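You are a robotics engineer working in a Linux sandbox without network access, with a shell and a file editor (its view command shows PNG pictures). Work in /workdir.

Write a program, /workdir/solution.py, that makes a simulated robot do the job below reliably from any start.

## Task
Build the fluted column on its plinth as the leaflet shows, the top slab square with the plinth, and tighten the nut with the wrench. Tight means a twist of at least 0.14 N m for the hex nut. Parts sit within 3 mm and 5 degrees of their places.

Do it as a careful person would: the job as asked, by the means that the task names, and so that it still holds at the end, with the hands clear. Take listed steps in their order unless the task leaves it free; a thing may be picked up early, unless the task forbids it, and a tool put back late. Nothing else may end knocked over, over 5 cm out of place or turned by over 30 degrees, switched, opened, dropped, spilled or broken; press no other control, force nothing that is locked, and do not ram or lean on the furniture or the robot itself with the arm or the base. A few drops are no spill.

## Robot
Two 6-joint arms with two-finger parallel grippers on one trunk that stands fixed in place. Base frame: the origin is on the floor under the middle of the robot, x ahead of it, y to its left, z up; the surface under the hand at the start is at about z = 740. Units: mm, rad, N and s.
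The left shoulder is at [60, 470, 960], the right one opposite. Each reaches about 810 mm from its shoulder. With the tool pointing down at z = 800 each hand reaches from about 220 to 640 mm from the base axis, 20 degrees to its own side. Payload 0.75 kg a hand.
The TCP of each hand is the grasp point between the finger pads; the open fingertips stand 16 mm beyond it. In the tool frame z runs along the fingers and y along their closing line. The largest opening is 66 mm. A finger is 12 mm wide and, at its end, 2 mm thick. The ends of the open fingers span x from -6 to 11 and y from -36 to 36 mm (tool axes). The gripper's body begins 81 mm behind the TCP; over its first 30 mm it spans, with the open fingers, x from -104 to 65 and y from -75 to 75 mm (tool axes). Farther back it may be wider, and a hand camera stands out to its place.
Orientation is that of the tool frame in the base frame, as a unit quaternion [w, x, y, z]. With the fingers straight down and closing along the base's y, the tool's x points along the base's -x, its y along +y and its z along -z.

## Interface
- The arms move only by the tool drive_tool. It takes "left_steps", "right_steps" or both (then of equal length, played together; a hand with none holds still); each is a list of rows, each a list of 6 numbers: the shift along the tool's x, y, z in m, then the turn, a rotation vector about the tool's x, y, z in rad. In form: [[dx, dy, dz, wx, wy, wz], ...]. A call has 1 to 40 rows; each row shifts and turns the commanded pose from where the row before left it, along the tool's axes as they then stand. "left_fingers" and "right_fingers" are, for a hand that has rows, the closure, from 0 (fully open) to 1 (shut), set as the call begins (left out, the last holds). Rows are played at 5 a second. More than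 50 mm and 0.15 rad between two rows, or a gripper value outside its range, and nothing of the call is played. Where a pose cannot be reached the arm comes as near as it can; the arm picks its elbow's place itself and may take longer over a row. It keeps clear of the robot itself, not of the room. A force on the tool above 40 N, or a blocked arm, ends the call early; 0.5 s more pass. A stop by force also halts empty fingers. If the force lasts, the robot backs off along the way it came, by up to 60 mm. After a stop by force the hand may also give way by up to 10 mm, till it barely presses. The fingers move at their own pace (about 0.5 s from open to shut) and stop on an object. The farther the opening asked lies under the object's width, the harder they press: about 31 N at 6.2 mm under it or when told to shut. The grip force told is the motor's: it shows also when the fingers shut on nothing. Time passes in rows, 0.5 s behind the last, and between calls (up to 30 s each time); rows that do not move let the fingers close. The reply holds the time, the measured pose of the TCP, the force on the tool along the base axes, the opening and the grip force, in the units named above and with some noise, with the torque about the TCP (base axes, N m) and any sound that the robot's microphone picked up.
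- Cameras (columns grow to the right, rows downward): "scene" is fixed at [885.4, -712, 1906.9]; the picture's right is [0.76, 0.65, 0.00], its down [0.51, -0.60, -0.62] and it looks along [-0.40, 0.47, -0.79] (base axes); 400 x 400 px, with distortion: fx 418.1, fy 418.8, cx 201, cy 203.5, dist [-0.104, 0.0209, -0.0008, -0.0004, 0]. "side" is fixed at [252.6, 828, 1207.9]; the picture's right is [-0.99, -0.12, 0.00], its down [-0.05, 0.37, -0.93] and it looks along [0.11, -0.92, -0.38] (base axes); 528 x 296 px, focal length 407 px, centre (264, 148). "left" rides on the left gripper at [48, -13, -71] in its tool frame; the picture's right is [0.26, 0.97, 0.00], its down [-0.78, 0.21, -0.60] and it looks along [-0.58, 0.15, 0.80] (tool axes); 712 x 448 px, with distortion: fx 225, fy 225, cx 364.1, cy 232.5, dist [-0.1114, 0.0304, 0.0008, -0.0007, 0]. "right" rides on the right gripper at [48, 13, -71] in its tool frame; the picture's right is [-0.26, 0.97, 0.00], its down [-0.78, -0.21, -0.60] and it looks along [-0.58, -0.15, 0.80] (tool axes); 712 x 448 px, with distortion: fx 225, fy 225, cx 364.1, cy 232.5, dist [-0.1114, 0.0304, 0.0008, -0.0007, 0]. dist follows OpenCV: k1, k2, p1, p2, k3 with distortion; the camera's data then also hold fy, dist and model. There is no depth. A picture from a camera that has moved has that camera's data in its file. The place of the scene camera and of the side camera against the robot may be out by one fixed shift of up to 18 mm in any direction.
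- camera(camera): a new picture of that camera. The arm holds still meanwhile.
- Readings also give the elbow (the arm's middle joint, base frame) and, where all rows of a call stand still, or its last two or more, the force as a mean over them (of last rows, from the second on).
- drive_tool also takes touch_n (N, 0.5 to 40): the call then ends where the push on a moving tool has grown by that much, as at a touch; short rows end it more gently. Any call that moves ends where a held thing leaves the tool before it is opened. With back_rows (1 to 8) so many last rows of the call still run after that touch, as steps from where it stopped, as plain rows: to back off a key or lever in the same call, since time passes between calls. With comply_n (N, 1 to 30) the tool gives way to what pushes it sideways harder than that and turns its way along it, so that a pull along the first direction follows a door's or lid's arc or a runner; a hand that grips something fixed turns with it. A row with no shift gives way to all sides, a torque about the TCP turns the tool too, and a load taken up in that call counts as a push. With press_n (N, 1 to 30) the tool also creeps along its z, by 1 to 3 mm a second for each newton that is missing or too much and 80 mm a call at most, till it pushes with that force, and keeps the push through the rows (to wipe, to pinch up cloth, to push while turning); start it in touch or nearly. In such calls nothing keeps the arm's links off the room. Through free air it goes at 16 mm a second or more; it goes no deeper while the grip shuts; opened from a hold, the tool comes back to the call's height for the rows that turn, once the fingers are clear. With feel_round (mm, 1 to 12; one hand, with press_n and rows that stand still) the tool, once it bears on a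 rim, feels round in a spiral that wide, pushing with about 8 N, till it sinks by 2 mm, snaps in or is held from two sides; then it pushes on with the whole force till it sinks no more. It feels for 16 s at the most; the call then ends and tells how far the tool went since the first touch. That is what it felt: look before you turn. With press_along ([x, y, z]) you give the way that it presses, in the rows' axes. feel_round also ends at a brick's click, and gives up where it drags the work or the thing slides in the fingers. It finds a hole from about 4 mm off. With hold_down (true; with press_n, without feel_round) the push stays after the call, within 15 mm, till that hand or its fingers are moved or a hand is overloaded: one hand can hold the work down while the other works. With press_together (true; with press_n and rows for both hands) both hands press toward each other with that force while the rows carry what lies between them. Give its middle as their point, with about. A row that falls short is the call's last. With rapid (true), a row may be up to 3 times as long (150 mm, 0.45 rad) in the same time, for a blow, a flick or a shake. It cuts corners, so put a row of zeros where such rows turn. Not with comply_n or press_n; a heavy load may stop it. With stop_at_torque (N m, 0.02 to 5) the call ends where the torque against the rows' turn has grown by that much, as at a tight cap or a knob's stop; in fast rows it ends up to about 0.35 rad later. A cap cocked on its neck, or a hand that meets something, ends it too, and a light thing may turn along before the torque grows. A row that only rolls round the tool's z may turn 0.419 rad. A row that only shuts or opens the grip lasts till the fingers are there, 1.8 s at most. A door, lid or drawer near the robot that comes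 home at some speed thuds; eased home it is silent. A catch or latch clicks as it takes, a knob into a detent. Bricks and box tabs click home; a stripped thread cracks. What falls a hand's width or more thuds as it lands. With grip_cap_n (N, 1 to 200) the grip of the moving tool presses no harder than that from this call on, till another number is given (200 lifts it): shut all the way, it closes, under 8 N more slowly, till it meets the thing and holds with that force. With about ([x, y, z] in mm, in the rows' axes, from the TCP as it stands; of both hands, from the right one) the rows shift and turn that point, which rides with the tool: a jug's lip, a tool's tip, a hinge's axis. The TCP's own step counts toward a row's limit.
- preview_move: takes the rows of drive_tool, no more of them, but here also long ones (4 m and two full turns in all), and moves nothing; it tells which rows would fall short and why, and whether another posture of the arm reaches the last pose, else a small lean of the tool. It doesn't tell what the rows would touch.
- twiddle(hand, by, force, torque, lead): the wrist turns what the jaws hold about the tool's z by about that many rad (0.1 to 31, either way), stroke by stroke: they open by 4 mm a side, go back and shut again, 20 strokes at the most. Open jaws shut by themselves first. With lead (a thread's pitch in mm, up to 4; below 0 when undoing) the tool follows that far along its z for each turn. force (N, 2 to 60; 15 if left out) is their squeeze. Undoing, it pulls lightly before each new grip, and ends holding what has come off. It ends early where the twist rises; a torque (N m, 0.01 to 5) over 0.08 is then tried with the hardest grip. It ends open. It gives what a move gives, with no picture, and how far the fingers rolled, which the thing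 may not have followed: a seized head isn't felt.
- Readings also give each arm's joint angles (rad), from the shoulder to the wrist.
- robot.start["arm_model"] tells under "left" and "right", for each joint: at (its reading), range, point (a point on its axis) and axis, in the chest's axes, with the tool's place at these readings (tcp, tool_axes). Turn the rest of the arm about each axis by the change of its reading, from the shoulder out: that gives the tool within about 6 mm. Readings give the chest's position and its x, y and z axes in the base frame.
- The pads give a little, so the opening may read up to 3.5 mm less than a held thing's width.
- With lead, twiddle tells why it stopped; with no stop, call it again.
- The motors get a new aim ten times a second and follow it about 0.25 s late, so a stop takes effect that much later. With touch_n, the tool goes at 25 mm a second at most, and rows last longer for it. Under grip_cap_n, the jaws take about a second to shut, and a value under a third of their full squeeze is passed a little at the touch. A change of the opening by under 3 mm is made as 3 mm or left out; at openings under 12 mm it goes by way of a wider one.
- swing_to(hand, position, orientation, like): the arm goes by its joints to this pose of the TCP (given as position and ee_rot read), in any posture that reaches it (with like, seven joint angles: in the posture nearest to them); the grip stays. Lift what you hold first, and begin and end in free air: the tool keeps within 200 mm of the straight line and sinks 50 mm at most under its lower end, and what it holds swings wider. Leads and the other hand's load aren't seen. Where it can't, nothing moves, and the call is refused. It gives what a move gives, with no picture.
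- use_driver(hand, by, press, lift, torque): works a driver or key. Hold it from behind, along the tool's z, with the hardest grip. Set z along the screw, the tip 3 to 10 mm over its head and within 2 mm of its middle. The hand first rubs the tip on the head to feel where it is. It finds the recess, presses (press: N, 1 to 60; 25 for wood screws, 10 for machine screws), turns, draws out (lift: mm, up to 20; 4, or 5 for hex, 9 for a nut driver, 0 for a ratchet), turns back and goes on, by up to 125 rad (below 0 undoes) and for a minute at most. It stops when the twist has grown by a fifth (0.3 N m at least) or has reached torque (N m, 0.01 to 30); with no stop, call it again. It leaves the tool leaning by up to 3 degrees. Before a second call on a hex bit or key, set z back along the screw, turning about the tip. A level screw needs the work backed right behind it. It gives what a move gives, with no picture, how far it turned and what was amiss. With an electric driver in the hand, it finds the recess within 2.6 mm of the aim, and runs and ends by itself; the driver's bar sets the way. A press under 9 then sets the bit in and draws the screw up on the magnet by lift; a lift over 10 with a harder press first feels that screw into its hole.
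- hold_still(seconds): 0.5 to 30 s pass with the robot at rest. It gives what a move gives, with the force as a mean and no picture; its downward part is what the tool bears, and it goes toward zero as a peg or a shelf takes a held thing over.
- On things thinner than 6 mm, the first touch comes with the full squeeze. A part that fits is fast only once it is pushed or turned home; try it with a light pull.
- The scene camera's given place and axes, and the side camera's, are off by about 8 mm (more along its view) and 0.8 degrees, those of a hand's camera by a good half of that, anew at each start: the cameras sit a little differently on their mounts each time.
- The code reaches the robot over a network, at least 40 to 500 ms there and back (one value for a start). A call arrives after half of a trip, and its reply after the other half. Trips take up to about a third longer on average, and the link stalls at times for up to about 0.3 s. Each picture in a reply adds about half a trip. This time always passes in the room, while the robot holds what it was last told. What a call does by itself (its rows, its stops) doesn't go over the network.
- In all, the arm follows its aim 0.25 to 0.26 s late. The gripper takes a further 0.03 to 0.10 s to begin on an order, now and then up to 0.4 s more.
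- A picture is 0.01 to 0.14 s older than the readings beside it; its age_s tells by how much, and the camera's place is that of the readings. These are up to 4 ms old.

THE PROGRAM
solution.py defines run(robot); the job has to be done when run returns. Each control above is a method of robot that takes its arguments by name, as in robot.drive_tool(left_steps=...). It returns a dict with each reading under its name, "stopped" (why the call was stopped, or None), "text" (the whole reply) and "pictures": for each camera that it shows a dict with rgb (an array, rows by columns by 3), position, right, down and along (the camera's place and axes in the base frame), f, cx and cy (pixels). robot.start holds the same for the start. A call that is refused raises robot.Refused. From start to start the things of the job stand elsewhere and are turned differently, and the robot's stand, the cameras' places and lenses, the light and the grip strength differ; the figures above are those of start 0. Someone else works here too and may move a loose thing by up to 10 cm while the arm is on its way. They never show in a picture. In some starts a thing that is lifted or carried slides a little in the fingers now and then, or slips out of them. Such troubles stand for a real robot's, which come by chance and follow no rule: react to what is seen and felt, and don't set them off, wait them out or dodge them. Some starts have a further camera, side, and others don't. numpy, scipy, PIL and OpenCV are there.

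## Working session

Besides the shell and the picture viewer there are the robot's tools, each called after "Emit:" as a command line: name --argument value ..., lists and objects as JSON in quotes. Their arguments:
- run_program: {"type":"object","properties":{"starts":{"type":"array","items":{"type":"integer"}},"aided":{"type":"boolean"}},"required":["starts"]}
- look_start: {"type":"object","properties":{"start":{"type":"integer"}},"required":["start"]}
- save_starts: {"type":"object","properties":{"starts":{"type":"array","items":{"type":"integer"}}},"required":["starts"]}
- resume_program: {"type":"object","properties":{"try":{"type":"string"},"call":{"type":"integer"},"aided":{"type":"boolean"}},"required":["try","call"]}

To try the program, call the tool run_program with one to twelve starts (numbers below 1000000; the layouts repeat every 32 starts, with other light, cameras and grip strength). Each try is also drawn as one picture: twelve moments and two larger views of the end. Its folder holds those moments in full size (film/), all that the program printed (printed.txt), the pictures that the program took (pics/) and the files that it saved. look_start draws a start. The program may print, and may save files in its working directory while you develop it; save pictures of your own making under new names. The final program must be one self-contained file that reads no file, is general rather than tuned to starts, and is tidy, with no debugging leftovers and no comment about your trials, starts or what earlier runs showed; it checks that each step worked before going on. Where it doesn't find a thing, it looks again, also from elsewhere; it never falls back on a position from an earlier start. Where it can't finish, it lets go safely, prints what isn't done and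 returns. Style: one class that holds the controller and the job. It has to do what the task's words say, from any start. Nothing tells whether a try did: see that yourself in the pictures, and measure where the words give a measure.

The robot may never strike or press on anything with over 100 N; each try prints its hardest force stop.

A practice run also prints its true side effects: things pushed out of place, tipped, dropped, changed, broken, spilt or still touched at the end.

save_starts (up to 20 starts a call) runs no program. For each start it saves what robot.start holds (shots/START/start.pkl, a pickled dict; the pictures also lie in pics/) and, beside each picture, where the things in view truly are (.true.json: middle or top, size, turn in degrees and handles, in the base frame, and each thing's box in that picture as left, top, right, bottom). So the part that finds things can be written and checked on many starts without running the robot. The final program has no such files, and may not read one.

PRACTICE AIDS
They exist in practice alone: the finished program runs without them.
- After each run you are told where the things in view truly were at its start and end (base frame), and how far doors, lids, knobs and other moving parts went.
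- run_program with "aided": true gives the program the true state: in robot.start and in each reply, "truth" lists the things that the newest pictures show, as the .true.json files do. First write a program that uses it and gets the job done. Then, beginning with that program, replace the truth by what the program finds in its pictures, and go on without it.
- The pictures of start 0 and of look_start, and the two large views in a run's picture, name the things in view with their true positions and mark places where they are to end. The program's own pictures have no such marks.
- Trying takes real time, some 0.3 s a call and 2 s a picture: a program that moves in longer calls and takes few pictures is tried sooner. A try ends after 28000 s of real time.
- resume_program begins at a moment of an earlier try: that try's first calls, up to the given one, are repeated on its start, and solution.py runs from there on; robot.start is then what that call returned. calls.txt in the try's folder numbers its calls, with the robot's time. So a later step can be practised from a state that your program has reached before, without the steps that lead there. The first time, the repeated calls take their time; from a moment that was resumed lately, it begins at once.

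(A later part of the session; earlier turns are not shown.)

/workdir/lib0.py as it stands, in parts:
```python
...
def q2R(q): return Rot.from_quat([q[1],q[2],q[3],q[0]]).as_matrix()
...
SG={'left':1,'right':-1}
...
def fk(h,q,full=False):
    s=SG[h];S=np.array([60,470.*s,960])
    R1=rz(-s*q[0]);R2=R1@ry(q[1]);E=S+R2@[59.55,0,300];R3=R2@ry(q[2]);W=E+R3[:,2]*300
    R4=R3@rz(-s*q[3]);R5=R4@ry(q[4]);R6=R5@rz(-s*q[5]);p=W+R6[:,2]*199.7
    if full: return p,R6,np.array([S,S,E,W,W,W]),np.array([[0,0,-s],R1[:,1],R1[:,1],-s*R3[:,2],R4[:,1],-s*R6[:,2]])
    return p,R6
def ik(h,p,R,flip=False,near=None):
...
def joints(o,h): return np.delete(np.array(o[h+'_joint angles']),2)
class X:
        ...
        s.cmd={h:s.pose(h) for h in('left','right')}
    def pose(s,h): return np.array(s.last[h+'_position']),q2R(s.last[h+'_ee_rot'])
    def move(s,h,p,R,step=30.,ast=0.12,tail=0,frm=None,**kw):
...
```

```bash
cd /workdir; cat > wd.py <<'E'
import threading as _th, os as _os, sys as _sys, time as _tm, faulthandler as _fh
def _watch(limit=WD_LIMIT):
    _tm.sleep(limit); print('WATCHDOG', flush=True); _fh.dump_traceback(_sys.__stderr__); _os._exit(3)
_th.Thread(target=_watch, daemon=True).start()
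E
cat > sfm.py <<'E'
import sys,pickle,numpy as np,cv2,time
from lib0 import *
from scipy.sparse import coo_matrix
from scipy.sparse.linalg import spsolve
run=sys.argv[1]
log=pickle.load(open(run+'/log.pkl','rb'))
V=[];last=None;prev={}
for tag,o,a in log:
    if tag!='pic':
        if last is not None and a: prev[a[0]]=joints(last,a[0])
        last=o;cmd=a
    elif a in SG:
        p=o['pictures'][a];R=np.array([p['right'],p['down'],p['along']]).T
        u,_,vt=np.linalg.svd(R)
        V.append(dict(h=a,rgb=p['rgb'],R=u@vt,c=np.array(p['position'],float),q=joints(last,a),qprev=prev.get(a),tp=np.array(last[a+'_position']),tR=q2R(last[a+'_ee_rot']),w=last[a+'_width'],cmd=cmd))
K=np.array([[225,0,364.1],[0,225,232.5],[0,0,1]]);D=np.array([-0.1114,0.0304,0.0008,-0.0007,0])
sift=cv2.SIFT_create(1500,contrastThreshold=0.02)
for h in SG:
    if not any(v['h']==h for v in V): continue
    mx=np.percentile(np.array([v['rgb'].max(2) for v in V if v['h']==h]),85,axis=0)
    mask=cv2.erode((mx>80).astype(np.uint8),np.ones((9,9),np.uint8))
    for v in V:
        if v['h']==h:
            k,d=sift.detectAndCompute(cv2.cvtColor(v['rgb'],cv2.COLOR_RGB2GRAY),mask)
            d=np.sqrt(d/d.sum(1,keepdims=True));v['d']=d
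            v['uv']=np.array([x.pt for x in k])-0.25
            n=cv2.undistortPointsIter(v['uv'][:,None],K,D,None,None,(3,50,1e-9))[:,0]
            v['n']=n;r=np.c_[n,np.ones(len(n))];v['ray']=r/np.linalg.norm(r,axis=1,keepdims=True)
par={}
def find(a):
    while par.setdefault(a,a)!=a: par[a]=par[par[a]];a=par[a]
    return a
np_=0
for i,a in enumerate(V):
    for j in range(i):
        b=V[j]
        if a['R'][:,2]@b['R'][:,2]<0.4: continue
        S=a['d']@b['d'].T;m=S.argmax(1);o=np.partition(S,-2,axis=1)
        g=(np.sqrt(2-2*o[:,-1].clip(0,1))<0.8*np.sqrt(2-2*o[:,-2].clip(0,1)))&(S.argmax(0)[m]==np.arange(len(m)))
        ia=np.nonzero(g)[0];ib=m[g]
        ra=a['ray'][ia]@a['R'].T;rb=b['ray'][ib]@b['R'].T;t=b['c']-a['c']
        n=np.cross(t,ra);n/=np.linalg.norm(n,axis=1,keepdims=True)
        g=np.abs((n*rb).sum(1))<0.2;ia=ia[g];ib=ib[g]
        if len(ia)<15: continue
        E,inl=cv2.findEssentialMat(a['n'][ia],b['n'][ib],np.eye(3),cv2.RANSAC,0.999,1.0/225)
        if inl is None or inl.sum()<14: continue
        np_+=1
        for x,y in zip(ia[inl[:,0]>0],ib[inl[:,0]>0]): par[find((i,x))]=find((j,y))
T={}
for k in list(par): T.setdefault(find(k),[]).append(k)
T=[t for t in T.values() if len(t)>=3 and len({x[0] for x in t})==len(t)]
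print('pairs',np_,'tracks',len(T))
ci=np.array([x[0] for t in T for x in t]);pi=np.array([k for k,t in enumerate(T) for x in t]);ray=np.array([V[x[0]]['ray'][x[1]] for t in T for x in t])
R=np.array([v['R'] for v in V]);C=np.array([v['c'] for v in V]);R0=R.copy();C0=C.copy()
O=np.array([400,0,1100.])
# homogeneous points: unit 4-vector (x, w) scaled 500
P=np.zeros((len(T),4))
for k in range(len(T)):
    s=pi==k;r=np.einsum('nij,nj->ni',R[ci[s]],ray[s]);c=(C[ci[s]]-O)/500
    A=np.concatenate([np.c_[np.eye(3)-np.outer(x,x),-(np.eye(3)-np.outer(x,x))@y] for x,y in zip(r,c)])
    best=None
    for dep in(0.3,0.5,0.7,1,1.5,2.5,5,20):
        X=c[0]+r[0]*dep;e=((X-c)/np.linalg.norm(X-c,axis=1,keepdims=True)-r);e=(e**2).sum()
        if best is None or e<best[0]: best=(e,X)
    x=np.r_[best[1],1];P[k]=x/np.linalg.norm(x)
b1=np.cross(ray,[0.3,0.9,-0.3]);b1/=np.linalg.norm(b1,axis=1,keepdims=True);B=np.stack([b1,np.cross(ray,b1)],1)
def skew(v):
    z=np.zeros(len(v));return np.stack([z,-v[:,2],v[:,1],v[:,2],z,-v[:,0],-v[:,1],v[:,0],z],1).reshape(-1,3,3)
nc=len(V)
for it in range(45):
    d=P[pi,:3]-P[pi,3:]*(C[ci]-O)/500;L=np.linalg.norm(d,axis=1,keepdims=True)
    Bw=np.einsum('nkj,nij->nki',B,R[ci]);e=np.einsum('nki,ni->nk',Bw,d/L)*225
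    G=(Bw*225-e[:,:,None]*(d/L)[:,None])/L[:,:,None]
    J=np.concatenate([-G*P[pi,3][:,None,None]/500,G@skew(d),G,-(G@((C[ci]-O)/500)[:,:,None])],2)
    sc=max(0.5,10*0.8**it);w=1/np.sqrt(1+(e**2).sum(1)/sc**2)/0.4
    cols=np.concatenate([ci[:,None]*6+np.arange(6),nc*6+pi[:,None]*4+np.arange(4)],1)
    Js=coo_matrix(((J*w[:,None,None]).ravel(),(np.repeat(np.arange(2*len(ci)),10),np.repeat(cols,2,0).ravel())),shape=(2*len(ci),nc*6+4*len(T))).tocsr()
    H=(Js.T@Js).tocsr();g=Js.T@(e*w[:,None]).ravel()
    pw=np.tile([1/10**2]*3+[1/0.06**2]*3,nc);pe=np.c_[C-C0,Rot.from_matrix(R@R0.transpose(0,2,1)).as_rotvec()].ravel()
    Hp=np.zeros((len(T),4,4));Jp=J[:,:,6:]*w[:,None,None];np.add.at(Hp,pi,Jp.transpose(0,2,1)@Jp);Hp+=1e5*P[:,:,None]*P[:,None]+np.eye(4)*10
    from scipy.sparse import block_diag,bsr_matrix
    Hi=bsr_matrix((np.linalg.inv(Hp),np.arange(len(T)),np.arange(len(T)+1)))
    W=H[:nc*6,nc*6:];WH=W@Hi;S=H[:nc*6,:nc*6].toarray()+np.diag(pw)-(WH@W.T).toarray()
    dx=-np.linalg.solve(S,g[:nc*6]+pw*pe-WH@g[nc*6:]);dp=-Hi@(g[nc*6:]+W.T@dx)
    dx=dx.reshape(-1,6);C+=dx[:,:3];R=Rot.from_rotvec(dx[:,3:]).as_matrix()@R;P+=dp.reshape(-1,4);P/=np.linalg.norm(P,axis=1,keepdims=True)
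en=np.linalg.norm(e,axis=1);print('median px',np.median(en),'inl',(en<1).mean())
for i,v in enumerate(V):
    v['Rt']=R[i];v['ct']=C[i];v['nin']=int(((ci==i)&(en<1)).sum())
    for k in('d','uv','n','ray'): del v[k]
    if len(sys.argv)>2: print(v['h'],v['nin'],C[i]-C0[i],np.degrees(Rot.from_matrix(R[i]@R0[i].T).as_rotvec()))
pickle.dump((V,P[:,:3]/P[:,3:]*500+O),open(run+'/sfm.pkl','wb'))
E
time timeout 500 python3 sfm.py runs/005_start0 v | awk 'NR<14 || (NR>32 && NR<44)'; timeout 200 python3 sfm.py runs/005_start13
```

```text
pairs 1046 tracks 2152
median px 0.2884692904629347 inl 0.810126582278481
right 198 [-1.49  0.72  6.15] [ 3.13 -2.17 -0.25]
right 184 [ 0.59 -3.14  8.12] [ 2.06 -2.42 -0.34]
right 177 [ 3.28 -0.27  7.12] [ 1.68 -0.53  0.21]
right 162 [-0.16  0.63  0.84] [1.65 0.64 1.03]
right 183 [-6.37  0.9  -1.18] [ 1.88 -0.17  0.89]
right 170 [-2.91 -3.69  5.24] [ 2.44 -1.23  0.71]
right 114 [ 2.95 -5.25  4.81] [0.57 0.62 1.47]
right 246 [-5.64  2.35 -0.78] [ 1.9  -0.23  1.  ]
right 88 [ 0.12 -5.06  4.01] [1.65 0.47 1.69]
right 157 [-5.89  1.95  0.82] [ 2.96 -0.94  0.64]
right 278 [-4.34 -2.16 -1.06] [1.96 0.39 1.61]
left 115 [-0.85 -1.83 -2.43] [ 0.32 -0.07  1.08]
left 63 [ 1.38  5.48 -4.22] [-0.16 -0.81  1.21]
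left 121 [-1.87  4.39 -2.4 ] [ 0.02 -0.37  0.82]
left 182 [ 2.69 -1.65 -2.23] [0.99 0.37 0.81]
left 145 [ 5.93  3.25 -2.98] [0.05 0.77 0.25]
left 100 [ 2.52 -4.93  0.54] [ 0.71  0.81 -0.97]
left 170 [-2.06 -2.7  -3.41] [-0.22 -0.15  0.9 ]
left 115 [ 2.7   4.44 -7.73] [-0.37 -0.39  1.16]
left 189 [-0.34 -4.49  0.26] [0.84 0.33 0.54]
left 81 [ 8.43  9.96 -5.24] [-0.53 -0.15  1.12]
left 163 [ 5.2  -4.5  -1.66] [-0.11  1.21 -0.36]
pairs 995 tracks 1733
median px 0.2912996267693691 inl 0.7977006857603872
real	0m51.891s
user	1m31.360s
sys	0m1.697s
```

```bash
cd /workdir; cat > errfit.py <<'E'
import sys,pickle,numpy as np
from lib0 import *
def grav(h,q):
    p,R,P,A=fk(h,q,True)
    ms=[(0.8,(P[1]+P[2])/2+0*(P[2]-P[1]),1),(0.35,P[2]*0.65+P[3]*0.35,2),(0.4,P[2]*0.15+P[3]*0.85,3),(0.12,P[3]+R[:,2]*45,4),(0.6,P[3]+R@[-5,0,110],5)]
    return np.array([sum(A[j]@np.cross((c-P[j])/1000,[0,0,-9.81*m]) for m,c,k in ms if k>=j) for j in range(6)])
def sk(v): return np.array([[0,-v[2],v[1]],[v[2],0,-v[0]],[-v[1],v[0],0]])
for run in sys.argv[1:]:
  V,_=pickle.load(open(run+'/sfm.pkl','rb'))
  for mode in ['o','oc','ocs','ocd','ocsd']:
    rows=[];ys=[];Js=[];info=[]
    for v in V:
        h=v['h'];q=ik(h,v['tp'],v['tR'],near=v['q']);p,R,P,A=fk(h,q,True);c=v['c']
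        J=np.r_[np.cross(A,c-P).T,A.T];tau=grav(h,q);dr=np.sign(q-v['qprev'])
        M=np.block([[R,np.zeros((3,3))],[np.zeros((3,3)),R]])
        G=np.block([[np.eye(3),-sk(c-[400,0,900]),(c-[400,0,900])[:,None]],[np.zeros((3,3)),np.eye(3),np.zeros((3,1))]])
        F=np.c_[J,M,J*tau*('c' in mode),J*np.tanh(tau/0.05)*('s' in mode),J*dr*('d' in mode)]
        rows.append(np.c_[G,F*(h=='left'),F*(h=='right')]);ys.append(np.r_[v['ct']-c,Rot.from_matrix(v['Rt']@v['R'].T).as_rotvec()]);Js.append(J);info.append((h,tau,dr,q))
    W=np.array([1,1,1,300,300,300.]);A=np.concatenate([r*W[:,None] for r in rows]);y=np.concatenate([r*W for r in ys])
    pr=np.r_[[100]*3,[1]*4,np.tile(np.r_[[0.03]*6,[3]*3,[0.008]*3,[0.02]*6,[0.02]*12],2)]
    x=np.linalg.solve(A.T@A+np.diag(1/pr**2),A.T@y);e=(y-A@x).reshape(-1,6)/W
    print(run,mode,'rms',e[:,:3].std(0),np.degrees(e[:,3:].std(0)))
    dq=np.degrees([np.linalg.solve(J,r) for J,r in zip(Js,e)]);print('   joint res',np.median(abs(dq),0)*1.48)
    if mode in('oc','ocsd'):
        print(' gauge',x[:3],np.degrees(x[3:6]),x[6])
        for k,h in enumerate(SG):
            z=x[7+30*k:37+30*k];print(' ',h,'off',np.degrees(z[:6]),'mount',z[6:9],np.degrees(z[9:12]),'\n     comp',np.degrees(z[12:18]),'sign',np.degrees(z[18:24]),'dir',np.degrees(z[24:]))
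    if mode=='o': pickle.dump((dq,info),open(run+'/res.pkl','wb'))
E
python3 errfit.py runs/005_start0 runs/005_start13
python3 - <<'E'
import pickle,numpy as np,cv2
im=np.full((900,1800,3),255,np.uint8)
for r,run in enumerate(['runs/005_start0','runs/005_start13']):
    dq,info=pickle.load(open(run+'/res.pkl','rb'))
    for k,h in enumerate(['left','right']):
        for j in range(6):
            y0=(r*2+k)*225+112;x0=j*300+150
            cv2.line(im,(x0-140,y0),(x0+140,y0),(200,200,200));cv2.line(im,(x0,y0-100),(x0,y0+100),(200,200,200))
            for d in(-1,1):cv2.line(im,(x0-140,y0+50*d),(x0+140,y0+50*d),(230,230,230))
            t=np.array([i[1][j] if j else i[3][0] for i in info]);s=np.abs(t).max()
            for d,i,tt in zip(dq,info,t):
                if i[0]==h: cv2.circle(im,(int(x0+tt/s*140),int(y0-d[j]*50)),3,(0,0,255) if i[2][j]>0 else (255,0,0),-1)
            cv2.putText(im,'%.2f'%s,(x0+100,y0+90),0,0.5,0)
cv2.imwrite('v/a.png',im)
E
```

```text
runs/005_start0 o rms [0.65 0.5  0.44] [0.06 0.09 0.05]
   joint res [0.06 0.13 0.2  0.08 0.18 0.1 ]
runs/005_start0 oc rms [0.64 0.5  0.44] [0.05 0.08 0.05]
   joint res [0.07 0.12 0.2  0.05 0.19 0.09]
 gauge [ 3.57 -3.49  4.53] [-0.15 -0.84 -0.62] 0.0010733250354848318
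  left off [-0.61 -0.24 -0.09  0.44  1.36  0.91] mount [-3.71 -2.88  8.96] [-0.41  0.47  0.01] 
     comp [ 0.   -0.01  0.03 -0.03 -0.17 -0.04] sign [0. 0. 0. 0. 0. 0.] dir [0. 0. 0. 0. 0. 0.]
  right off [-0.51 -0.45  0.57  2.47 -1.15 -1.84] mount [-3.36  1.74  2.38] [ 0.49 -0.01 -0.18] 
     comp [ 0.    0.   -0.07 -0.31  0.04  0.05] sign [0. 0. 0. 0. 0. 0.] dir [0. 0. 0. 0. 0. 0.]
runs/005_start0 ocs rms [0.64 0.5  0.44] [0.05 0.08 0.05]
   joint res [0.07 0.12 0.21 0.06 0.19 0.09]
runs/005_start0 ocd rms [0.62 0.49 0.44] [0.05 0.08 0.05]
   joint res [0.07 0.13 0.21 0.05 0.19 0.1 ]
runs/005_start0 ocsd rms [0.62 0.49 0.44] [0.05 0.08 0.05]
   joint res [0.07 0.13 0.21 0.06 0.18 0.09]
 gauge [ 3.62 -3.36  4.52] [-0.14 -0.84 -0.61] 0.0010344199831227184
  left off [-0.6  -0.16 -0.1   0.44  1.33  0.91] mount [-3.71 -2.88  8.96] [-0.42  0.46  0.01] 
     comp [ 0.   -0.01  0.04  0.   -0.13 -0.  ] sign [ 0.   -0.07 -0.04 -0.01  0.01 -0.02] dir [-0.   -0.01 -0.01  0.    0.02 -0.02]
  right off [-0.51 -0.32  0.33  2.46 -1.12 -1.84] mount [-3.39  1.75  2.46] [ 0.49 -0.01 -0.19] 
     comp [ 0.    0.   -0.05 -0.26  0.06  0.  ] sign [ 0.   -0.14  0.15 -0.02 -0.    0.05] dir [ 0.02  0.01 -0.01 -0.    0.02 -0.01]
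runs/005_start13 o rms [0.78 0.63 0.54] [0.08 0.1  0.05]
   joint res [0.12 0.15 0.31 0.12 0.21 0.16]
runs/005_start13 oc rms [0.77 0.61 0.52] [0.08 0.1  0.05]
   joint res [0.13 0.17 0.31 0.12 0.21 0.16]
 gauge [-0.14  4.24  1.77] [ 0.45 -0.03 -0.69] -0.0006670523747964718
  left off [ 0.56  0.62 -0.48 -1.82 -0.47  4.46] mount [-3.51 -0.32  3.98] [-0.54 -0.46 -0.29] 
     comp [ 0.   -0.01  0.04  0.25  0.09 -0.1 ] sign [0. 0. 0. 0. 0. 0.] dir [0. 0. 0. 0. 0. 0.]
  right off [-0.26  0.08  0.1   0.47 -0.55 -1.85] mount [ 6.28  4.77 -4.88] [-0.31  0.14 -0.2 ] 
     comp [ 0.    0.02  0.02 -0.12  0.03  0.22] sign [0. 0. 0. 0. 0. 0.] dir [0. 0. 0. 0. 0. 0.]
runs/005_start13 ocs rms [0.78 0.61 0.52] [0.07 0.1  0.05]
   joint res [0.13 0.17 0.31 0.11 0.22 0.14]
runs/005_start13 ocd rms [0.76 0.6  0.51] [0.07 0.1  0.05]
   joint res [0.11 0.17 0.29 0.12 0.2  0.17]
runs/005_start13 ocsd rms [0.77 0.6  0.51] [0.07 0.1  0.05]
   joint res [0.11 0.17 0.3  0.11 0.21 0.16]
 gauge [-0.05  4.4   1.71] [ 0.46 -0.03 -0.69] -0.0008480988586510294
  left off [ 0.57  0.44 -0.32 -1.82 -0.47  4.48] mount [-3.44 -0.34  3.87] [-0.53 -0.46 -0.29] 
     comp [ 0.   -0.02  0.04  0.27  0.01 -0.  ] sign [ 0.    0.19 -0.14 -0.01 -0.01 -0.09] dir [-0.    0.   -0.   -0.   -0.02 -0.01]
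  right off [-0.26 -0.01 -0.01  0.46 -0.49 -1.85] mount [ 6.19  4.81 -4.68] [-0.31  0.14 -0.2 ] 
     comp [ 0.    0.03  0.05 -0.03 -0.06  0.01] sign [ 0.   -0.   -0.   -0.01  0.01  0.2 ] dir [ 0.03 -0.02 -0.02  0.01 -0.01  0.01]
```

View /workdir/v/a.png

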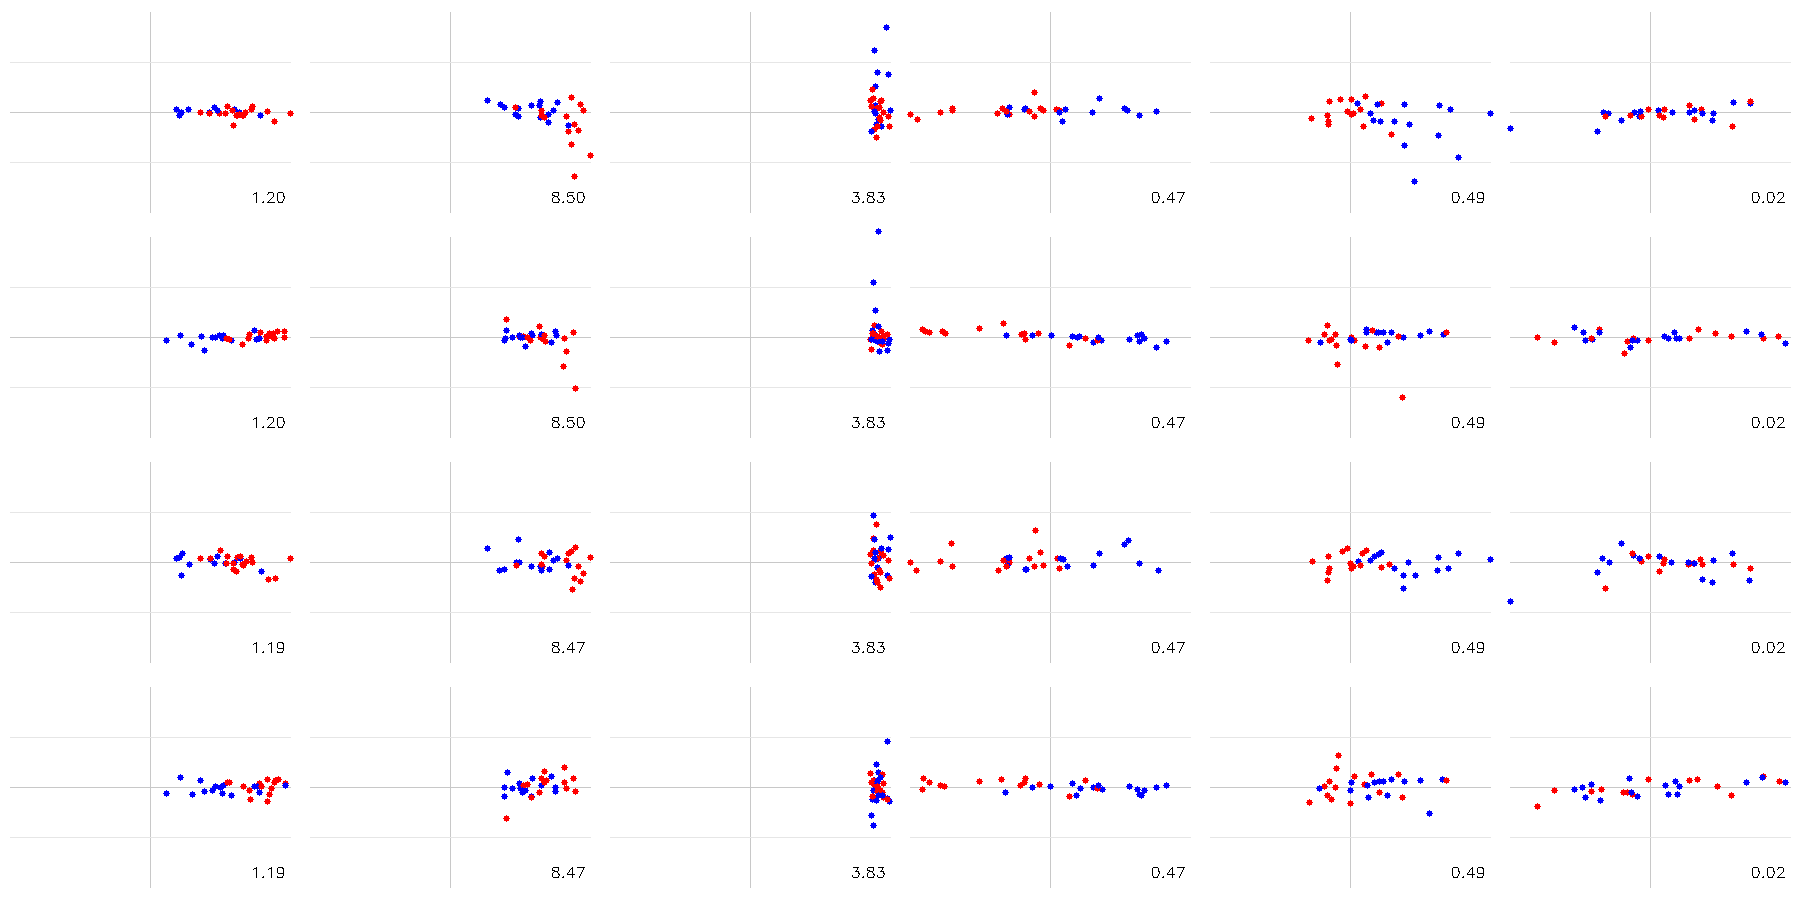

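```bash
cd /workdir
mkdir -p src; python3 - <<'E'
import pickle,numpy as np
from lib0 import *
np.set_printoptions(precision=5)
V,_=pickle.load(open('runs/005_start0/sfm.pkl','rb'));V2,_=pickle.load(open('runs/005_start13/sfm.pkl','rb'))
for h in SG:
    W=[v for v in V+V2 if v['h']==h]
    t=np.array([v['tR'].T@(v['c']-v['tp']) for v in W]);r=Rot.from_matrix([v['tR'].T@v['R'] for v in W])
    print(h,t.mean(0),t.std(0),r.mean().as_matrix(),r.mean().as_rotvec(),np.degrees((r*r.mean().inv()).as_rotvec().std(0)))
    e=np.array([v['tR'].T@(fk(h,v['q'])[0]-v['tp']) for v in W]);print(e.mean(0),e.std(0))
E
```

```text
left [ 48.1075  -12.67487 -71.05224] [0.79845 0.70905 0.41099] [[ 0.2565  -0.77602 -0.57619]
 [ 0.96654  0.20625  0.1525 ]
 [ 0.00049 -0.59603  0.80296]] [-0.54284 -0.41821  1.26371] [0.12703 0.10175 0.17943]
[ 0.06667 -0.05364 -0.05038] [0.27483 0.28088 0.36432]
right [ 48.0617   12.844   -70.72357] [0.50308 0.47766 0.41153] [[-0.25464 -0.77596 -0.5771 ]
 [ 0.96704 -0.20426 -0.15205]
 [ 0.0001  -0.59679  0.80239]] [-0.44853 -0.58211  1.75782] [0.14593 0.14827 0.12999]
[ 0.05787 -0.01884  0.0049 ] [0.30885 0.23577 0.30248]
```

```bash
cd /workdir; python3 - <<'E'
import pickle,numpy as np
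from lib0 import *
np.set_printoptions(precision=5)
for h in SG:
    T=[];RR=[];E=[]
    for s in range(32):
        d=pickle.load(open(f'shots/{s}/start.pkl','rb'));m=d['arm_model'][h];p=d['pictures'][h]
        R=np.array(m['tool_axes']).T;tp=np.array(d[h+'_position'])
        T.append(R.T@(p['position']-tp));RR.append(R.T@np.array([p['right'],p['down'],p['along']]).T)
        E.append(R.T@(fk(h,np.delete(m['at'],2))[0]-tp))
        if s<32 and (p['f'],p['cx'],p['cy'],p['rgb'].shape)!=(225,364.1,232.5,(448,712,3)): print('differs',s)
        if 'side' not in d['pictures']: print('no side',s)
    print(np.mean(T,0),np.std(T,0),np.mean(RR,0),np.std(RR,0).max(),np.mean(E,0),Rot.from_matrix(np.mean(RR,0)).as_euler('ZYZ',degrees=True))
import cv2
ims=[cv2.imread(f'shots/{s}/pics/000_left.png')[150:260,250:480] for s in range(16)]
cv2.imwrite('v/a.png',cv2.resize(np.vstack([np.hstack(ims[i*4:i*4+4]) for i in range(4)]),None,fx=1.6,fy=1.6))
E
```

```text
[ 48.12937 -12.70723 -71.25104] [0.70715 0.78877 0.29081] [[ 0.25603 -0.77572 -0.57686]
 [ 0.96669  0.20523  0.15308]
 [-0.00035 -0.59679  0.80236]] 0.0010545411665817178 [ 0.10317  0.02929 -0.07873] [165.13859  36.64161 -89.96612]
[ 48.06808  12.72278 -70.5395 ] [0.32279 0.35488 0.1824 ] [[-0.25596 -0.77574 -0.57686]
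 [ 0.9667  -0.20559 -0.15245]
 [-0.00034 -0.59666  0.80249]] 0.0010500359993683326 [ 0.06939  0.0197  -0.03685] [-165.19633   36.63061  -89.96744]
```

View /workdir/v/a.png

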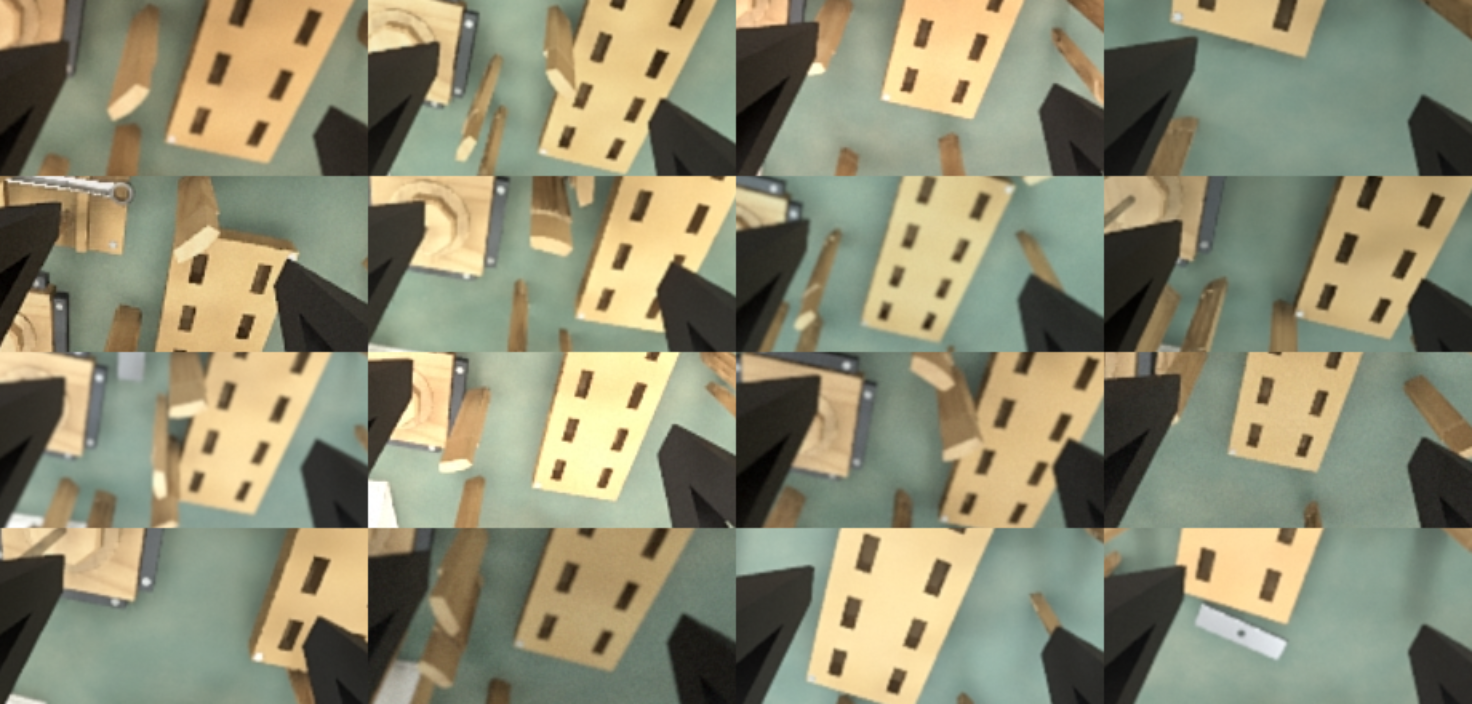

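```bash
cd /workdir; cat > src/10_geom.py <<'E'
"""Builds the fluted column and tightens its nut.  Units: mm, rad, N; poses are 4 x 4 matrices."""
import itertools
from types import SimpleNamespace as Record

import cv2
import numpy as np
from scipy import ndimage
from scipy.spatial.transform import Rotation

cv2.setNumThreads(1)
deg = np.radians
UP = np.array([0.0, 0.0, 1.0])
SIDE = {"left": 1, "right": -1}
OTHER = {"left": "right", "right": "left"}
TABLE = 740.0


# ---------------------------------------------------------------- poses

def unit(v):
    v = np.asarray(v, float)
    return v / (np.linalg.norm(v, axis=-1, keepdims=True) + 1e-12)


def wrap(angle, period=2 * np.pi):
    return (angle + period / 2) % period - period / 2


def shift(x=0.0, y=0.0, z=0.0):
    T = np.eye(4)
    T[:3, 3] = x, y, z
    return T


def turn(axis, angle):
    T = np.eye(4)
    i, j = (axis + 1) % 3, (axis + 2) % 3
    T[i, i] = T[j, j] = np.cos(angle)
    T[j, i] = np.sin(angle)
    T[i, j] = -T[j, i]
    return T


def rot_x(angle):
    return turn(0, angle)


def rot_y(angle):
    return turn(1, angle)


def rot_z(angle):
    return turn(2, angle)


def frame(origin, z, y):
    """The pose at origin with this z axis and a y axis as near to y as may be."""
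    T = shift(*origin)
    T[:3, 2] = unit(z)
    T[:3, 0] = unit(np.cross(y, z))
    T[:3, 1] = np.cross(T[:3, 2], T[:3, 0])
    return T


def inv(T):
    out = np.eye(4)
    out[:3, :3] = T[:3, :3].T
    out[:3, 3] = -T[:3, :3].T @ T[:3, 3]
    return out


def apply(T, points):
    return np.asarray(points) @ T[:3, :3].T + T[:3, 3]


def twist_pose(six):
    T = shift(*six[:3])
    T[:3, :3] = cv2.Rodrigues(np.array(six[3:], float))[0]
    return T


def pose_twist(T):
    return np.r_[T[:3, 3], Rotation.from_matrix(T[:3, :3]).as_rotvec()]


def between(A, B, share):
    return A @ twist_pose(pose_twist(inv(A) @ B) * share)


def gap(A, B):
    """Distance and angle between two poses."""
    six = pose_twist(inv(A) @ B)
    return np.linalg.norm(six[:3]), np.linalg.norm(six[3:])


def heading(T):
    return np.arctan2(T[1, 0], T[0, 0])


DOWN = rot_y(np.pi)


# ---------------------------------------------------------------- the arms

UPPER_ARM, ELBOW_OFFSET, FOREARM, HAND = 300.0, 59.55, 300.0, 199.7
JOINT_LOW = np.array([-3.054, -1.815, 0.035, -3.054, -1.833, -3.054])
JOINT_HIGH = np.array([3.054, 1.222, 3.107, 3.054, 2.199, 3.054])
SHOULDER = {hand: np.array([60.0, 470.0 * s, 960.0]) for hand, s in SIDE.items()}
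MOUNT = {hand: shift(48.1, -12.7 * s, -70.9) @ rot_z(deg(165.17) * s) @ rot_y(deg(36.63)) @ rot_z(-np.pi / 2)
         for hand, s in SIDE.items()}


def arm_frames(hand, q):
    """The frames behind each of the six joints; the last is the tool's."""
    s = SIDE[hand]
    waist = shift(*SHOULDER[hand]) @ rot_z(-s * q[0])
    upper = waist @ rot_y(q[1])
    elbow = upper @ shift(ELBOW_OFFSET, 0, UPPER_ARM) @ rot_y(q[2])
    roll = elbow @ shift(z=FOREARM) @ rot_z(-s * q[3])
    wrist = roll @ rot_y(q[4])
    return waist, upper, elbow, roll, wrist, wrist @ rot_z(-s * q[5]) @ shift(z=HAND)


def forward(hand, q):
    return arm_frames(hand, q)[5]


def jacobian(hand, q):
    """Shift of the TCP and turn of the tool (base axes) for each radian of each joint."""
    frames = np.array(arm_frames(hand, q))
    axes = frames[np.arange(6), :3, [2, 1, 1, 2, 1, 2]] * np.array([-SIDE[hand], 1, 1, -SIDE[hand], 1, -SIDE[hand]])[:, None]
    return np.vstack([np.cross(axes, frames[5, :3, 3] - frames[:, :3, 3]).T, axes.T])


def inverse(hand, T, near=None):
    """Elbow-up joint angles for a tool pose (the wrist bent down, or as in near); None if too far."""
    s = SIDE[hand]
    d = T[:3, 3] - HAND * T[:3, 2] - SHOULDER[hand]
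    link, lean = np.hypot(ELBOW_OFFSET, UPPER_ARM), np.arctan2(ELBOW_OFFSET, UPPER_ARM)
    cosine = (d @ d - link ** 2 - FOREARM ** 2) / (2 * link * FOREARM)
    if abs(cosine) > 1:
        return None
    bend = np.arccos(cosine)
    q1 = -s * np.arctan2(d[1], d[0])
    q2 = np.arctan2(np.hypot(d[0], d[1]), d[2]) - np.arctan2(FOREARM * np.sin(bend), link + FOREARM * cosine) - lean
    q3 = bend + lean
    M = (rot_z(-s * q1) @ rot_y(q2 + q3))[:3, :3].T @ T[:3, :3]
    q = np.array([q1, q2, q3, -s * np.arctan2(M[1, 2], M[0, 2]), np.arccos(np.clip(M[2, 2], -1, 1)),
                  -s * np.arctan2(M[2, 1], -M[2, 0])])
    if near is not None:
        flipped = np.r_[q[:3], wrap(q[3] + np.pi), -q[4], wrap(q[5] + np.pi)]
        if np.abs(flipped - near).sum() < np.abs(q - near).sum():
            return flipped
    return q


# ---------------------------------------------------------------- the hand cameras

class View:
    """A hand camera's picture; pose is the camera's place once the arm has been calibrated."""

    def __init__(self, hand, picture, joints, width):
        self.hand, self.joints, self.width = hand, joints, width
        self.rgb = np.ascontiguousarray(picture["rgb"][:, :, :3])
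        self.focal = np.array([picture["f"], picture.get("fy", picture["f"])], float)
        self.centre = np.array([picture["cx"], picture["cy"]], float) - 0.5
        self.dist = np.array(picture.get("dist", np.zeros(5)), float)
        self.pose = frame(picture["position"], picture["along"], picture["down"])
        self.tool_reading = self.pose @ inv(MOUNT[hand])
        self.tool = self.tool_reading

    def calibrated(self, errors):
        """Tool and camera poses, given the joints' offsets and the shift of the camera on its mount."""
        tool = forward(self.hand, self.joints + errors[:6]) @ inv(forward(self.hand, self.joints)) @ self.tool_reading
        return tool, tool @ MOUNT[self.hand] @ twist_pose(errors[6:])

    def project(self, points):
        """Pixels of points in the base frame; far outside the picture for what lies behind or beside it."""
        local = (points - self.pose[:3, 3]) @ self.pose[:3, :3]
        depth = np.maximum(local[..., 2], 1e-3)
        x, y = local[..., 0] / depth, local[..., 1] / depth
        r2 = np.minimum(x * x + y * y, 6.0)
        k1, k2, p1, p2, k3 = self.dist
        radial = 1 + r2 * (k1 + r2 * (k2 + r2 * k3))
        x, y = np.clip(x, -20, 20), np.clip(y, -20, 20)
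        return np.stack([x * radial + 2 * p1 * x * y + p2 * (r2 + 2 * x * x),
                         y * radial + p1 * (r2 + 2 * y * y) + 2 * p2 * x * y], -1) * self.focal + self.centre

    def bearings(self, pixels):
        """Unit rays through pixels, in the camera's axes."""
        flat = (np.asarray(pixels, float).reshape(-1, 1, 2) - self.centre) / self.focal
        ideal = cv2.undistortPointsIter(flat, np.eye(3), self.dist, None, None, (3, 30, 1e-8))[:, 0]
        return unit(np.c_[ideal, np.ones(len(ideal))])

    def rays(self, pixels):
        return self.bearings(pixels) @ self.pose[:3, :3].T

    def on_level(self, pixels, z):
        rays = self.rays(pixels)
        return self.pose[:3, 3] + rays * ((z - self.pose[2, 3]) / np.minimum(rays[:, 2], -1e-3))[:, None]

    def inside(self, pixels, margin=0):
        height, width = self.rgb.shape[:2]
        return ((pixels[..., 0] >= margin) & (pixels[..., 0] <= width - 1 - margin)
                & (pixels[..., 1] >= margin) & (pixels[..., 1] <= height - 1 - margin))


ERROR_PRIOR = np.r_[deg([0.6, 0.6, 0.6, 2.0, 2.0, 3.0]), 4.0, 4.0, 4.0, deg([0.45, 0.45, 0.45])]


def match_features(views):
    """Pairs of rays (camera axes) on the same feature in two views: first view, second view, ray, ray."""
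    sift = cv2.SIFT_create(1300, contrastThreshold=0.015)
    features = []
    for view in views:
        points, codes = sift.detectAndCompute(cv2.cvtColor(view.rgb, cv2.COLOR_RGB2GRAY), view.clear.astype(np.uint8))
        if codes is None or len(codes) < 10:
            features.append(None)
            continue
        pixels = np.array([p.pt for p in points]) - 0.25
        features.append((view.bearings(pixels), np.sqrt(codes / codes.sum(1, keepdims=True))))
    pairs = []
    for (i, a), (j, b) in itertools.combinations(enumerate(features), 2):
        if a is None or b is None or views[i].pose[:3, 2] @ views[j].pose[:3, 2] < 0.2:
            continue
        likeness = a[1] @ b[1].T
        best = likeness.argmax(1)
        two = 1 - np.partition(likeness, -2, axis=1)[:, -2:]
        keep = np.nonzero((two[:, 1] < 0.6 * two[:, 0]) & (likeness.argmax(0)[best] == np.arange(len(best))))[0]
        pairs.append((np.full(len(keep), i), np.full(len(keep), j), a[0][keep], b[0][best[keep]]))
    return [np.concatenate(column) for column in zip(*pairs)]


def calibrate_arms(views):
    """Finds both arms' joint offsets and camera mounts, such that rays on the same feature meet."""
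    first, second, ray_a, ray_b = match_features(views)
    owner = np.array([list(SIDE).index(view.hand) for view in views])
    prior = np.tile(ERROR_PRIOR, 2)

    def misses(errors):
        poses = np.array([view.calibrated(errors.reshape(2, 12)[k])[1] for view, k in zip(views, owner)])
        a = np.einsum("nij,nj->ni", poses[first, :3, :3], ray_a)
        b = np.einsum("nij,nj->ni", poses[second, :3, :3], ray_b)
        base = unit(poses[second, :3, 3] - poses[first, :3, 3])
        normal_a, normal_b = np.cross(base, a), np.cross(base, b)
        return 225 * (normal_a * b).sum(1) / np.sqrt((normal_a ** 2).sum(1) + (normal_b ** 2).sum(1) + 0.01)

    errors = np.zeros(24)
    for step, scale in enumerate(np.r_[np.geomspace(12, 0.5, 14), [0.5] * 6]):
        miss = misses(errors)
        if step % 4 == 0:
            slope = np.array([(misses(errors + 1e-3 * row) - miss) / 1e-3 for row in np.diag(prior)]).T
        weight = 1 / (1 + (miss / scale) ** 2) ** 2 / scale ** 2 / 4
        normal = slope.T @ (slope * weight[:, None]) + np.eye(24)
        errors -= prior * np.linalg.solve(normal, slope.T @ (weight * miss) + errors / prior)
    return dict(zip(SIDE, errors.reshape(2, 12))), int((np.abs(misses(errors)) < 0.7).sum())
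E
cat > dev.py <<'E'
import os
os.environ['OPENBLAS_NUM_THREADS']='1'
import glob,pickle,sys,time,json
for _f in sorted(glob.glob('/workdir/src/[1-9]*.py')): exec(compile(open(_f).read(),_f,'exec'))
np.set_printoptions(precision=2,suppress=True,linewidth=170)
def oldviews(run):
    V=[]
    for tag,o,a in pickle.load(open(run+'/log.pkl','rb')):
        if tag!='pic': last=o
        elif a in SIDE: V.append(View(a,o['pictures'][a],np.delete(last[a+'_joint angles'],2),last[a+'_width']))
    for h in SIDE:
        mx=np.percentile(np.array([v.rgb.max(2) for v in V if v.hand==h]),85,axis=0)
        m=cv2.erode((mx>80).astype(np.uint8),np.ones((9,9),np.uint8))>0
        for v in V:
            if v.hand==h: v.clear=m
    return V
def setcal(V,E):
    for v in V: v.tool,v.pose=v.calibrated(E[v.hand])
def show(im,name='a',s=1):
    if s!=1: im=cv2.resize(im,None,fx=s,fy=s,interpolation=cv2.INTER_CUBIC)
    cv2.imwrite(f'/workdir/v/{name}.png',im[...,::-1] if im.ndim==3 else im)
def grid(ims,n):
    ims=list(ims)
    while len(ims)%n: ims.append(ims[0]*0)
    return np.vstack([np.hstack(ims[i:i+n]) for i in range(0,len(ims),n)])
E
cat > t1.py <<'E'
from dev import *
rng=np.random.default_rng(0)
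for run in['runs/005_start0','runs/005_start13']:
    V=oldviews(run);t=time.time();E,n=calibrate_arms(V);print(run,n,time.time()-t)
    for h in SIDE: print(h,np.degrees(E[h][:6]),E[h][6:9],np.degrees(E[h][9:]))
    pickle.dump(E,open(run+'/E.pkl','wb'))
    for k in range(3):
        S=[V[i] for i in np.r_[rng.choice(30,9,False),30+rng.choice(30,9,False)]]
        t=time.time();F,n=calibrate_arms(S);print(' sub',n,time.time()-t)
        for h in SIDE:
            d=np.array([pose_twist(inv(v.calibrated(E[h])[0])@v.calibrated(F[h])[0]) for v in V if v.hand==h])
            c=np.array([v.calibrated(E[h])[1][:3,3]-v.calibrated(F[h])[1][:3,3] for v in V if v.hand==h])
            print('   ',h,'tcp',np.sqrt((d[:,:3]**2).mean(0)),np.degrees(np.sqrt((d[:,3:]**2).mean(0))),'cam',c.mean(0),c.std(0),'mount',F[h][6:9]-E[h][6:9])
E
timeout 500 python3 t1.py
```

```text
runs/005_start0 46613 21.30785846710205
left [-0.66  0.08  0.    0.45  1.25  0.9 ] [-4.66 -3.88  8.95] [0.41 0.42 0.29]
right [-0.55 -0.17  0.26  2.55 -1.12 -1.65] [ 1.75 -0.19  5.24] [-0.01 -0.2  -0.64]
 sub 3544 3.1443581581115723
    left tcp [0.24 0.21 0.5 ] [0.01 0.01 0.04] cam [ 0.28 -0.29 -1.14] [0.12 0.12 0.1 ] mount [ 0.01  0.24 -0.63]
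    right tcp [0.3  0.24 0.51] [0.03 0.03 0.33] cam [ 0.46  0.27 -1.22] [0.18 0.22 0.14] mount [ 0.23  0.51 -0.65]
 sub 3847 3.166426181793213
    left tcp [0.15 0.16 0.23] [0.02 0.02 0.05] cam [ 0.13 -0.14 -0.22] [0.1  0.08 0.04] mount [ 0.12 -0.1  -0.03]
    right tcp [0.14 0.17 0.21] [0.01 0.01 0.32] cam [ 0.18 -0.04  0.01] [0.08 0.08 0.03] mount [ 0.27  0.06 -0.24]
 sub 4535 3.3684043884277344
    left tcp [0.18 0.18 0.32] [0.04 0.03 0.02] cam [-0.04 -0.27 -0.1 ] [0.24 0.2  0.15] mount [ 0.35 -0.1   0.16]
    right tcp [0.11 0.1  0.12] [0.03 0.02 0.27] cam [ 0.09 -0.04 -0.34] [0.15 0.16 0.06] mount [ 0.15 -0.06 -0.31]
runs/005_start13 43453 18.359386920928955
left [ 0.63  0.5  -0.16 -1.85 -0.46  4.34] [-2.08 -0.12  4.93] [-0.58  0.53 -0.2 ]
right [-0.2   0.18  0.19  0.52 -0.52 -1.66] [ 2.44 -3.6  -7.49] [ 0.28  0.38 -0.18]
 sub 3293 2.9172003269195557
    left tcp [0.2 0.2 0.2] [0.03 0.03 0.38] cam [-0.08  0.12 -0.11] [0.27 0.23 0.11] mount [-0.05 -0.2   0.05]
    right tcp [0.23 0.17 0.19] [0.02 0.02 0.29] cam [-0.12  0.38 -0.39] [0.27 0.23 0.13] mount [-0.1   0.22 -0.17]
 sub 3939 3.2702889442443848
    left tcp [0.4  0.38 0.75] [0.01 0.01 0.41] cam [-0.44  0.37  0.86] [0.16 0.14 0.16] mount [0.24 0.1  0.17]
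    right tcp [0.24 0.16 0.22] [0.04 0.03 0.23] cam [-0.28  0.07  0.46] [0.25 0.18 0.08] mount [0.44 0.04 0.36]
 sub 2517 3.114816904067993
    left tcp [0.35 0.38 0.2 ] [0.04 0.04 0.34] cam [-0.49  0.36 -0.02] [0.73 0.64 0.34] mount [0.9  0.7  0.19]
    right tcp [0.32 0.34 0.19] [0.02 0.02 0.28] cam [-0.72  0.18  0.1 ] [0.5  0.57 0.29] mount [-0.4   0.4   0.39]
```

```bash
cd /workdir; cat > plan1.py <<'E'
from dev import *
rng=np.random.default_rng(2)
tr=json.load(open('shots/0/pics/000_scene.true.json'))['things']
poles=[(t['centre'][0],t['centre'][1],18,905) for t in tr if t['name']=='fluted stave']+[(415,-10,6,952),(415,-10,90,790),(260,40,110,770),(400,230,150,780)]
g=np.array(list(itertools.product(np.linspace(-104,65,9),np.linspace(-75,75,8),[-81,-110,-140])))
g=np.r_[g,[(x*k,y*(36+k*30),16-k*90) for k in np.linspace(0,1,6) for x in(-25,25) for y in(-1,1)],[(x,y,z) for x in(-45,45) for y in(-45,45) for z in(-170,-210)],[(80,0,-80)]]
def free(h,q,m=12):
    F=arm_frames(h,q);P=apply(F[5],g);P=np.r_[P,[F[2][:3,3]*(1-k)+F[3][:3,3]*k-[0,0,35] for k in np.linspace(0,1,8)]]
    if P[:,2].min()<765+m or ((P[:,0]<200)&(P[:,2]<820)).any(): return False
    for x,y,r,z in poles:
        if ((np.hypot(P[:,0]-x,P[:,1]-y)<r+m+6)&(P[:,2]<z+m)).any(): return False
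    if ((P[:,1]<-30)&(P[:,0]>585+(P[:,2]-740)*0.68-m-20+(P[:,1]+270)*0.12)).any(): return False
    return True
def okq(q): return q is not None and (q>JOINT_LOW+.1).all() and (q<JOINT_HIGH-.1).all() and q[2]>0.5 and q[4]>0.25 and abs(q[3])<2
def line(h,a,b): return all(free(h,a+(b-a)*k) for k in np.linspace(0,1,25))
plan=[]
home={h:inverse(h,shift(300,380*s,1130)@DOWN) for h,s in SIDE.items()}
def views(h,tag,target,dist,n,tilt=(0,75)):
    got=[]
    for it in range(4000):
        az=rng.uniform(0,2*np.pi);R=rot_z(az)@rot_y(deg(rng.uniform(*tilt)))@rot_z(rng.uniform(-3.14,3.14))@DOWN
        T=shift(*target)@R@shift(*-(np.array([48,-13*SIDE[h],-71])+dist*rng.uniform(1,1.15)*unit([-0.25,0.1*SIDE[h],0.96])))
        q=inverse(h,T)
        if okq(q) and free(h,q): got.append((q,T))
        if len(got)>=60: break
    sel=got[:1]
    while len(sel)<min(n,len(got)): sel.append(max(got,key=lambda a:min(np.linalg.norm(a[1][:3,2]-b[1][:3,2]) for b in sel)))
    sel.sort(key=lambda a:a[0][5]);k=0
    for q,T in sel:
        if goto(h,q): plan.append(('pic',h,tag));k+=1
    print(h,tag,len(got),k)
cur=dict(home)
def upq(h,q):
    for d in([0,0,1],[-0.4,0.4*SIDE[h],1],-forward(h,q)[:3,2]+UP*0.5):
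      T=forward(h,q);u=inverse(h,shift(*unit(d)*max(30,(1080-T[2,3])/unit(d)[2]))@T,q)
      if u is not None and u[2]>0.4 and line(h,q,u): yield u
def goto(h,q):
    a=cur[h]
    for path in itertools.chain([[q]],([u,w,q] for u in upq(h,a) for w in upq(h,q)),([u,home[h],w,q] for u in upq(h,a) for w in upq(h,q))):
        if all(line(h,x,y) for x,y in zip([a]+path,path)):
            plan.append(('go',h,[x.round(4).tolist() for x in path]));cur[h]=q;return True
    return False
h='right'
views(h,'cal',(420,-150,740),400,5,(0,35));views(h,'cal',(430,50,740),400,4,(0,45))
views(h,'plinth',(415,-10,775),150,6);views(h,'rod',(415,-10,940),115,3,(30,90));views(h,'base',(310,-182,750),135,3);views(h,'flare',(471,-191,750),135,3);views(h,'neck',(266,-355,745),135,2);views(h,'slab',(460,-406,745),150,2);views(h,'nut',(296,-43,750),115,3);views(h,'span',(235,0,759),140,3)
goto(h,home[h]);h='left'
views(h,'cal',(420,250,740),400,5,(0,35));views(h,'cal',(430,50,740),400,4,(0,45))
views(h,'stavetop',(342,331,885),110,5,(0,90));views(h,'stave',(342,331,810),150,4,(40,90));views(h,'stavetop2',(222,185,885),110,3,(0,90));views(h,'span',(235,90,759),180,2)
goto(h,home[h])
pickle.dump((home,plan),open('plan1.pkl','wb'))
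E
timeout 550 python3 plan1.py
```

```text
right cal 60 5
right cal 60 4
right plinth 60 6
right rod 60 3
right base 60 3
right flare 60 3
right neck 60 2
right slab 60 2
right nut 60 3
right span 60 3
left cal 60 5
left cal 60 4
left stavetop 60 5
left stave 60 3
left stavetop2 60 3
left span 60 2
```

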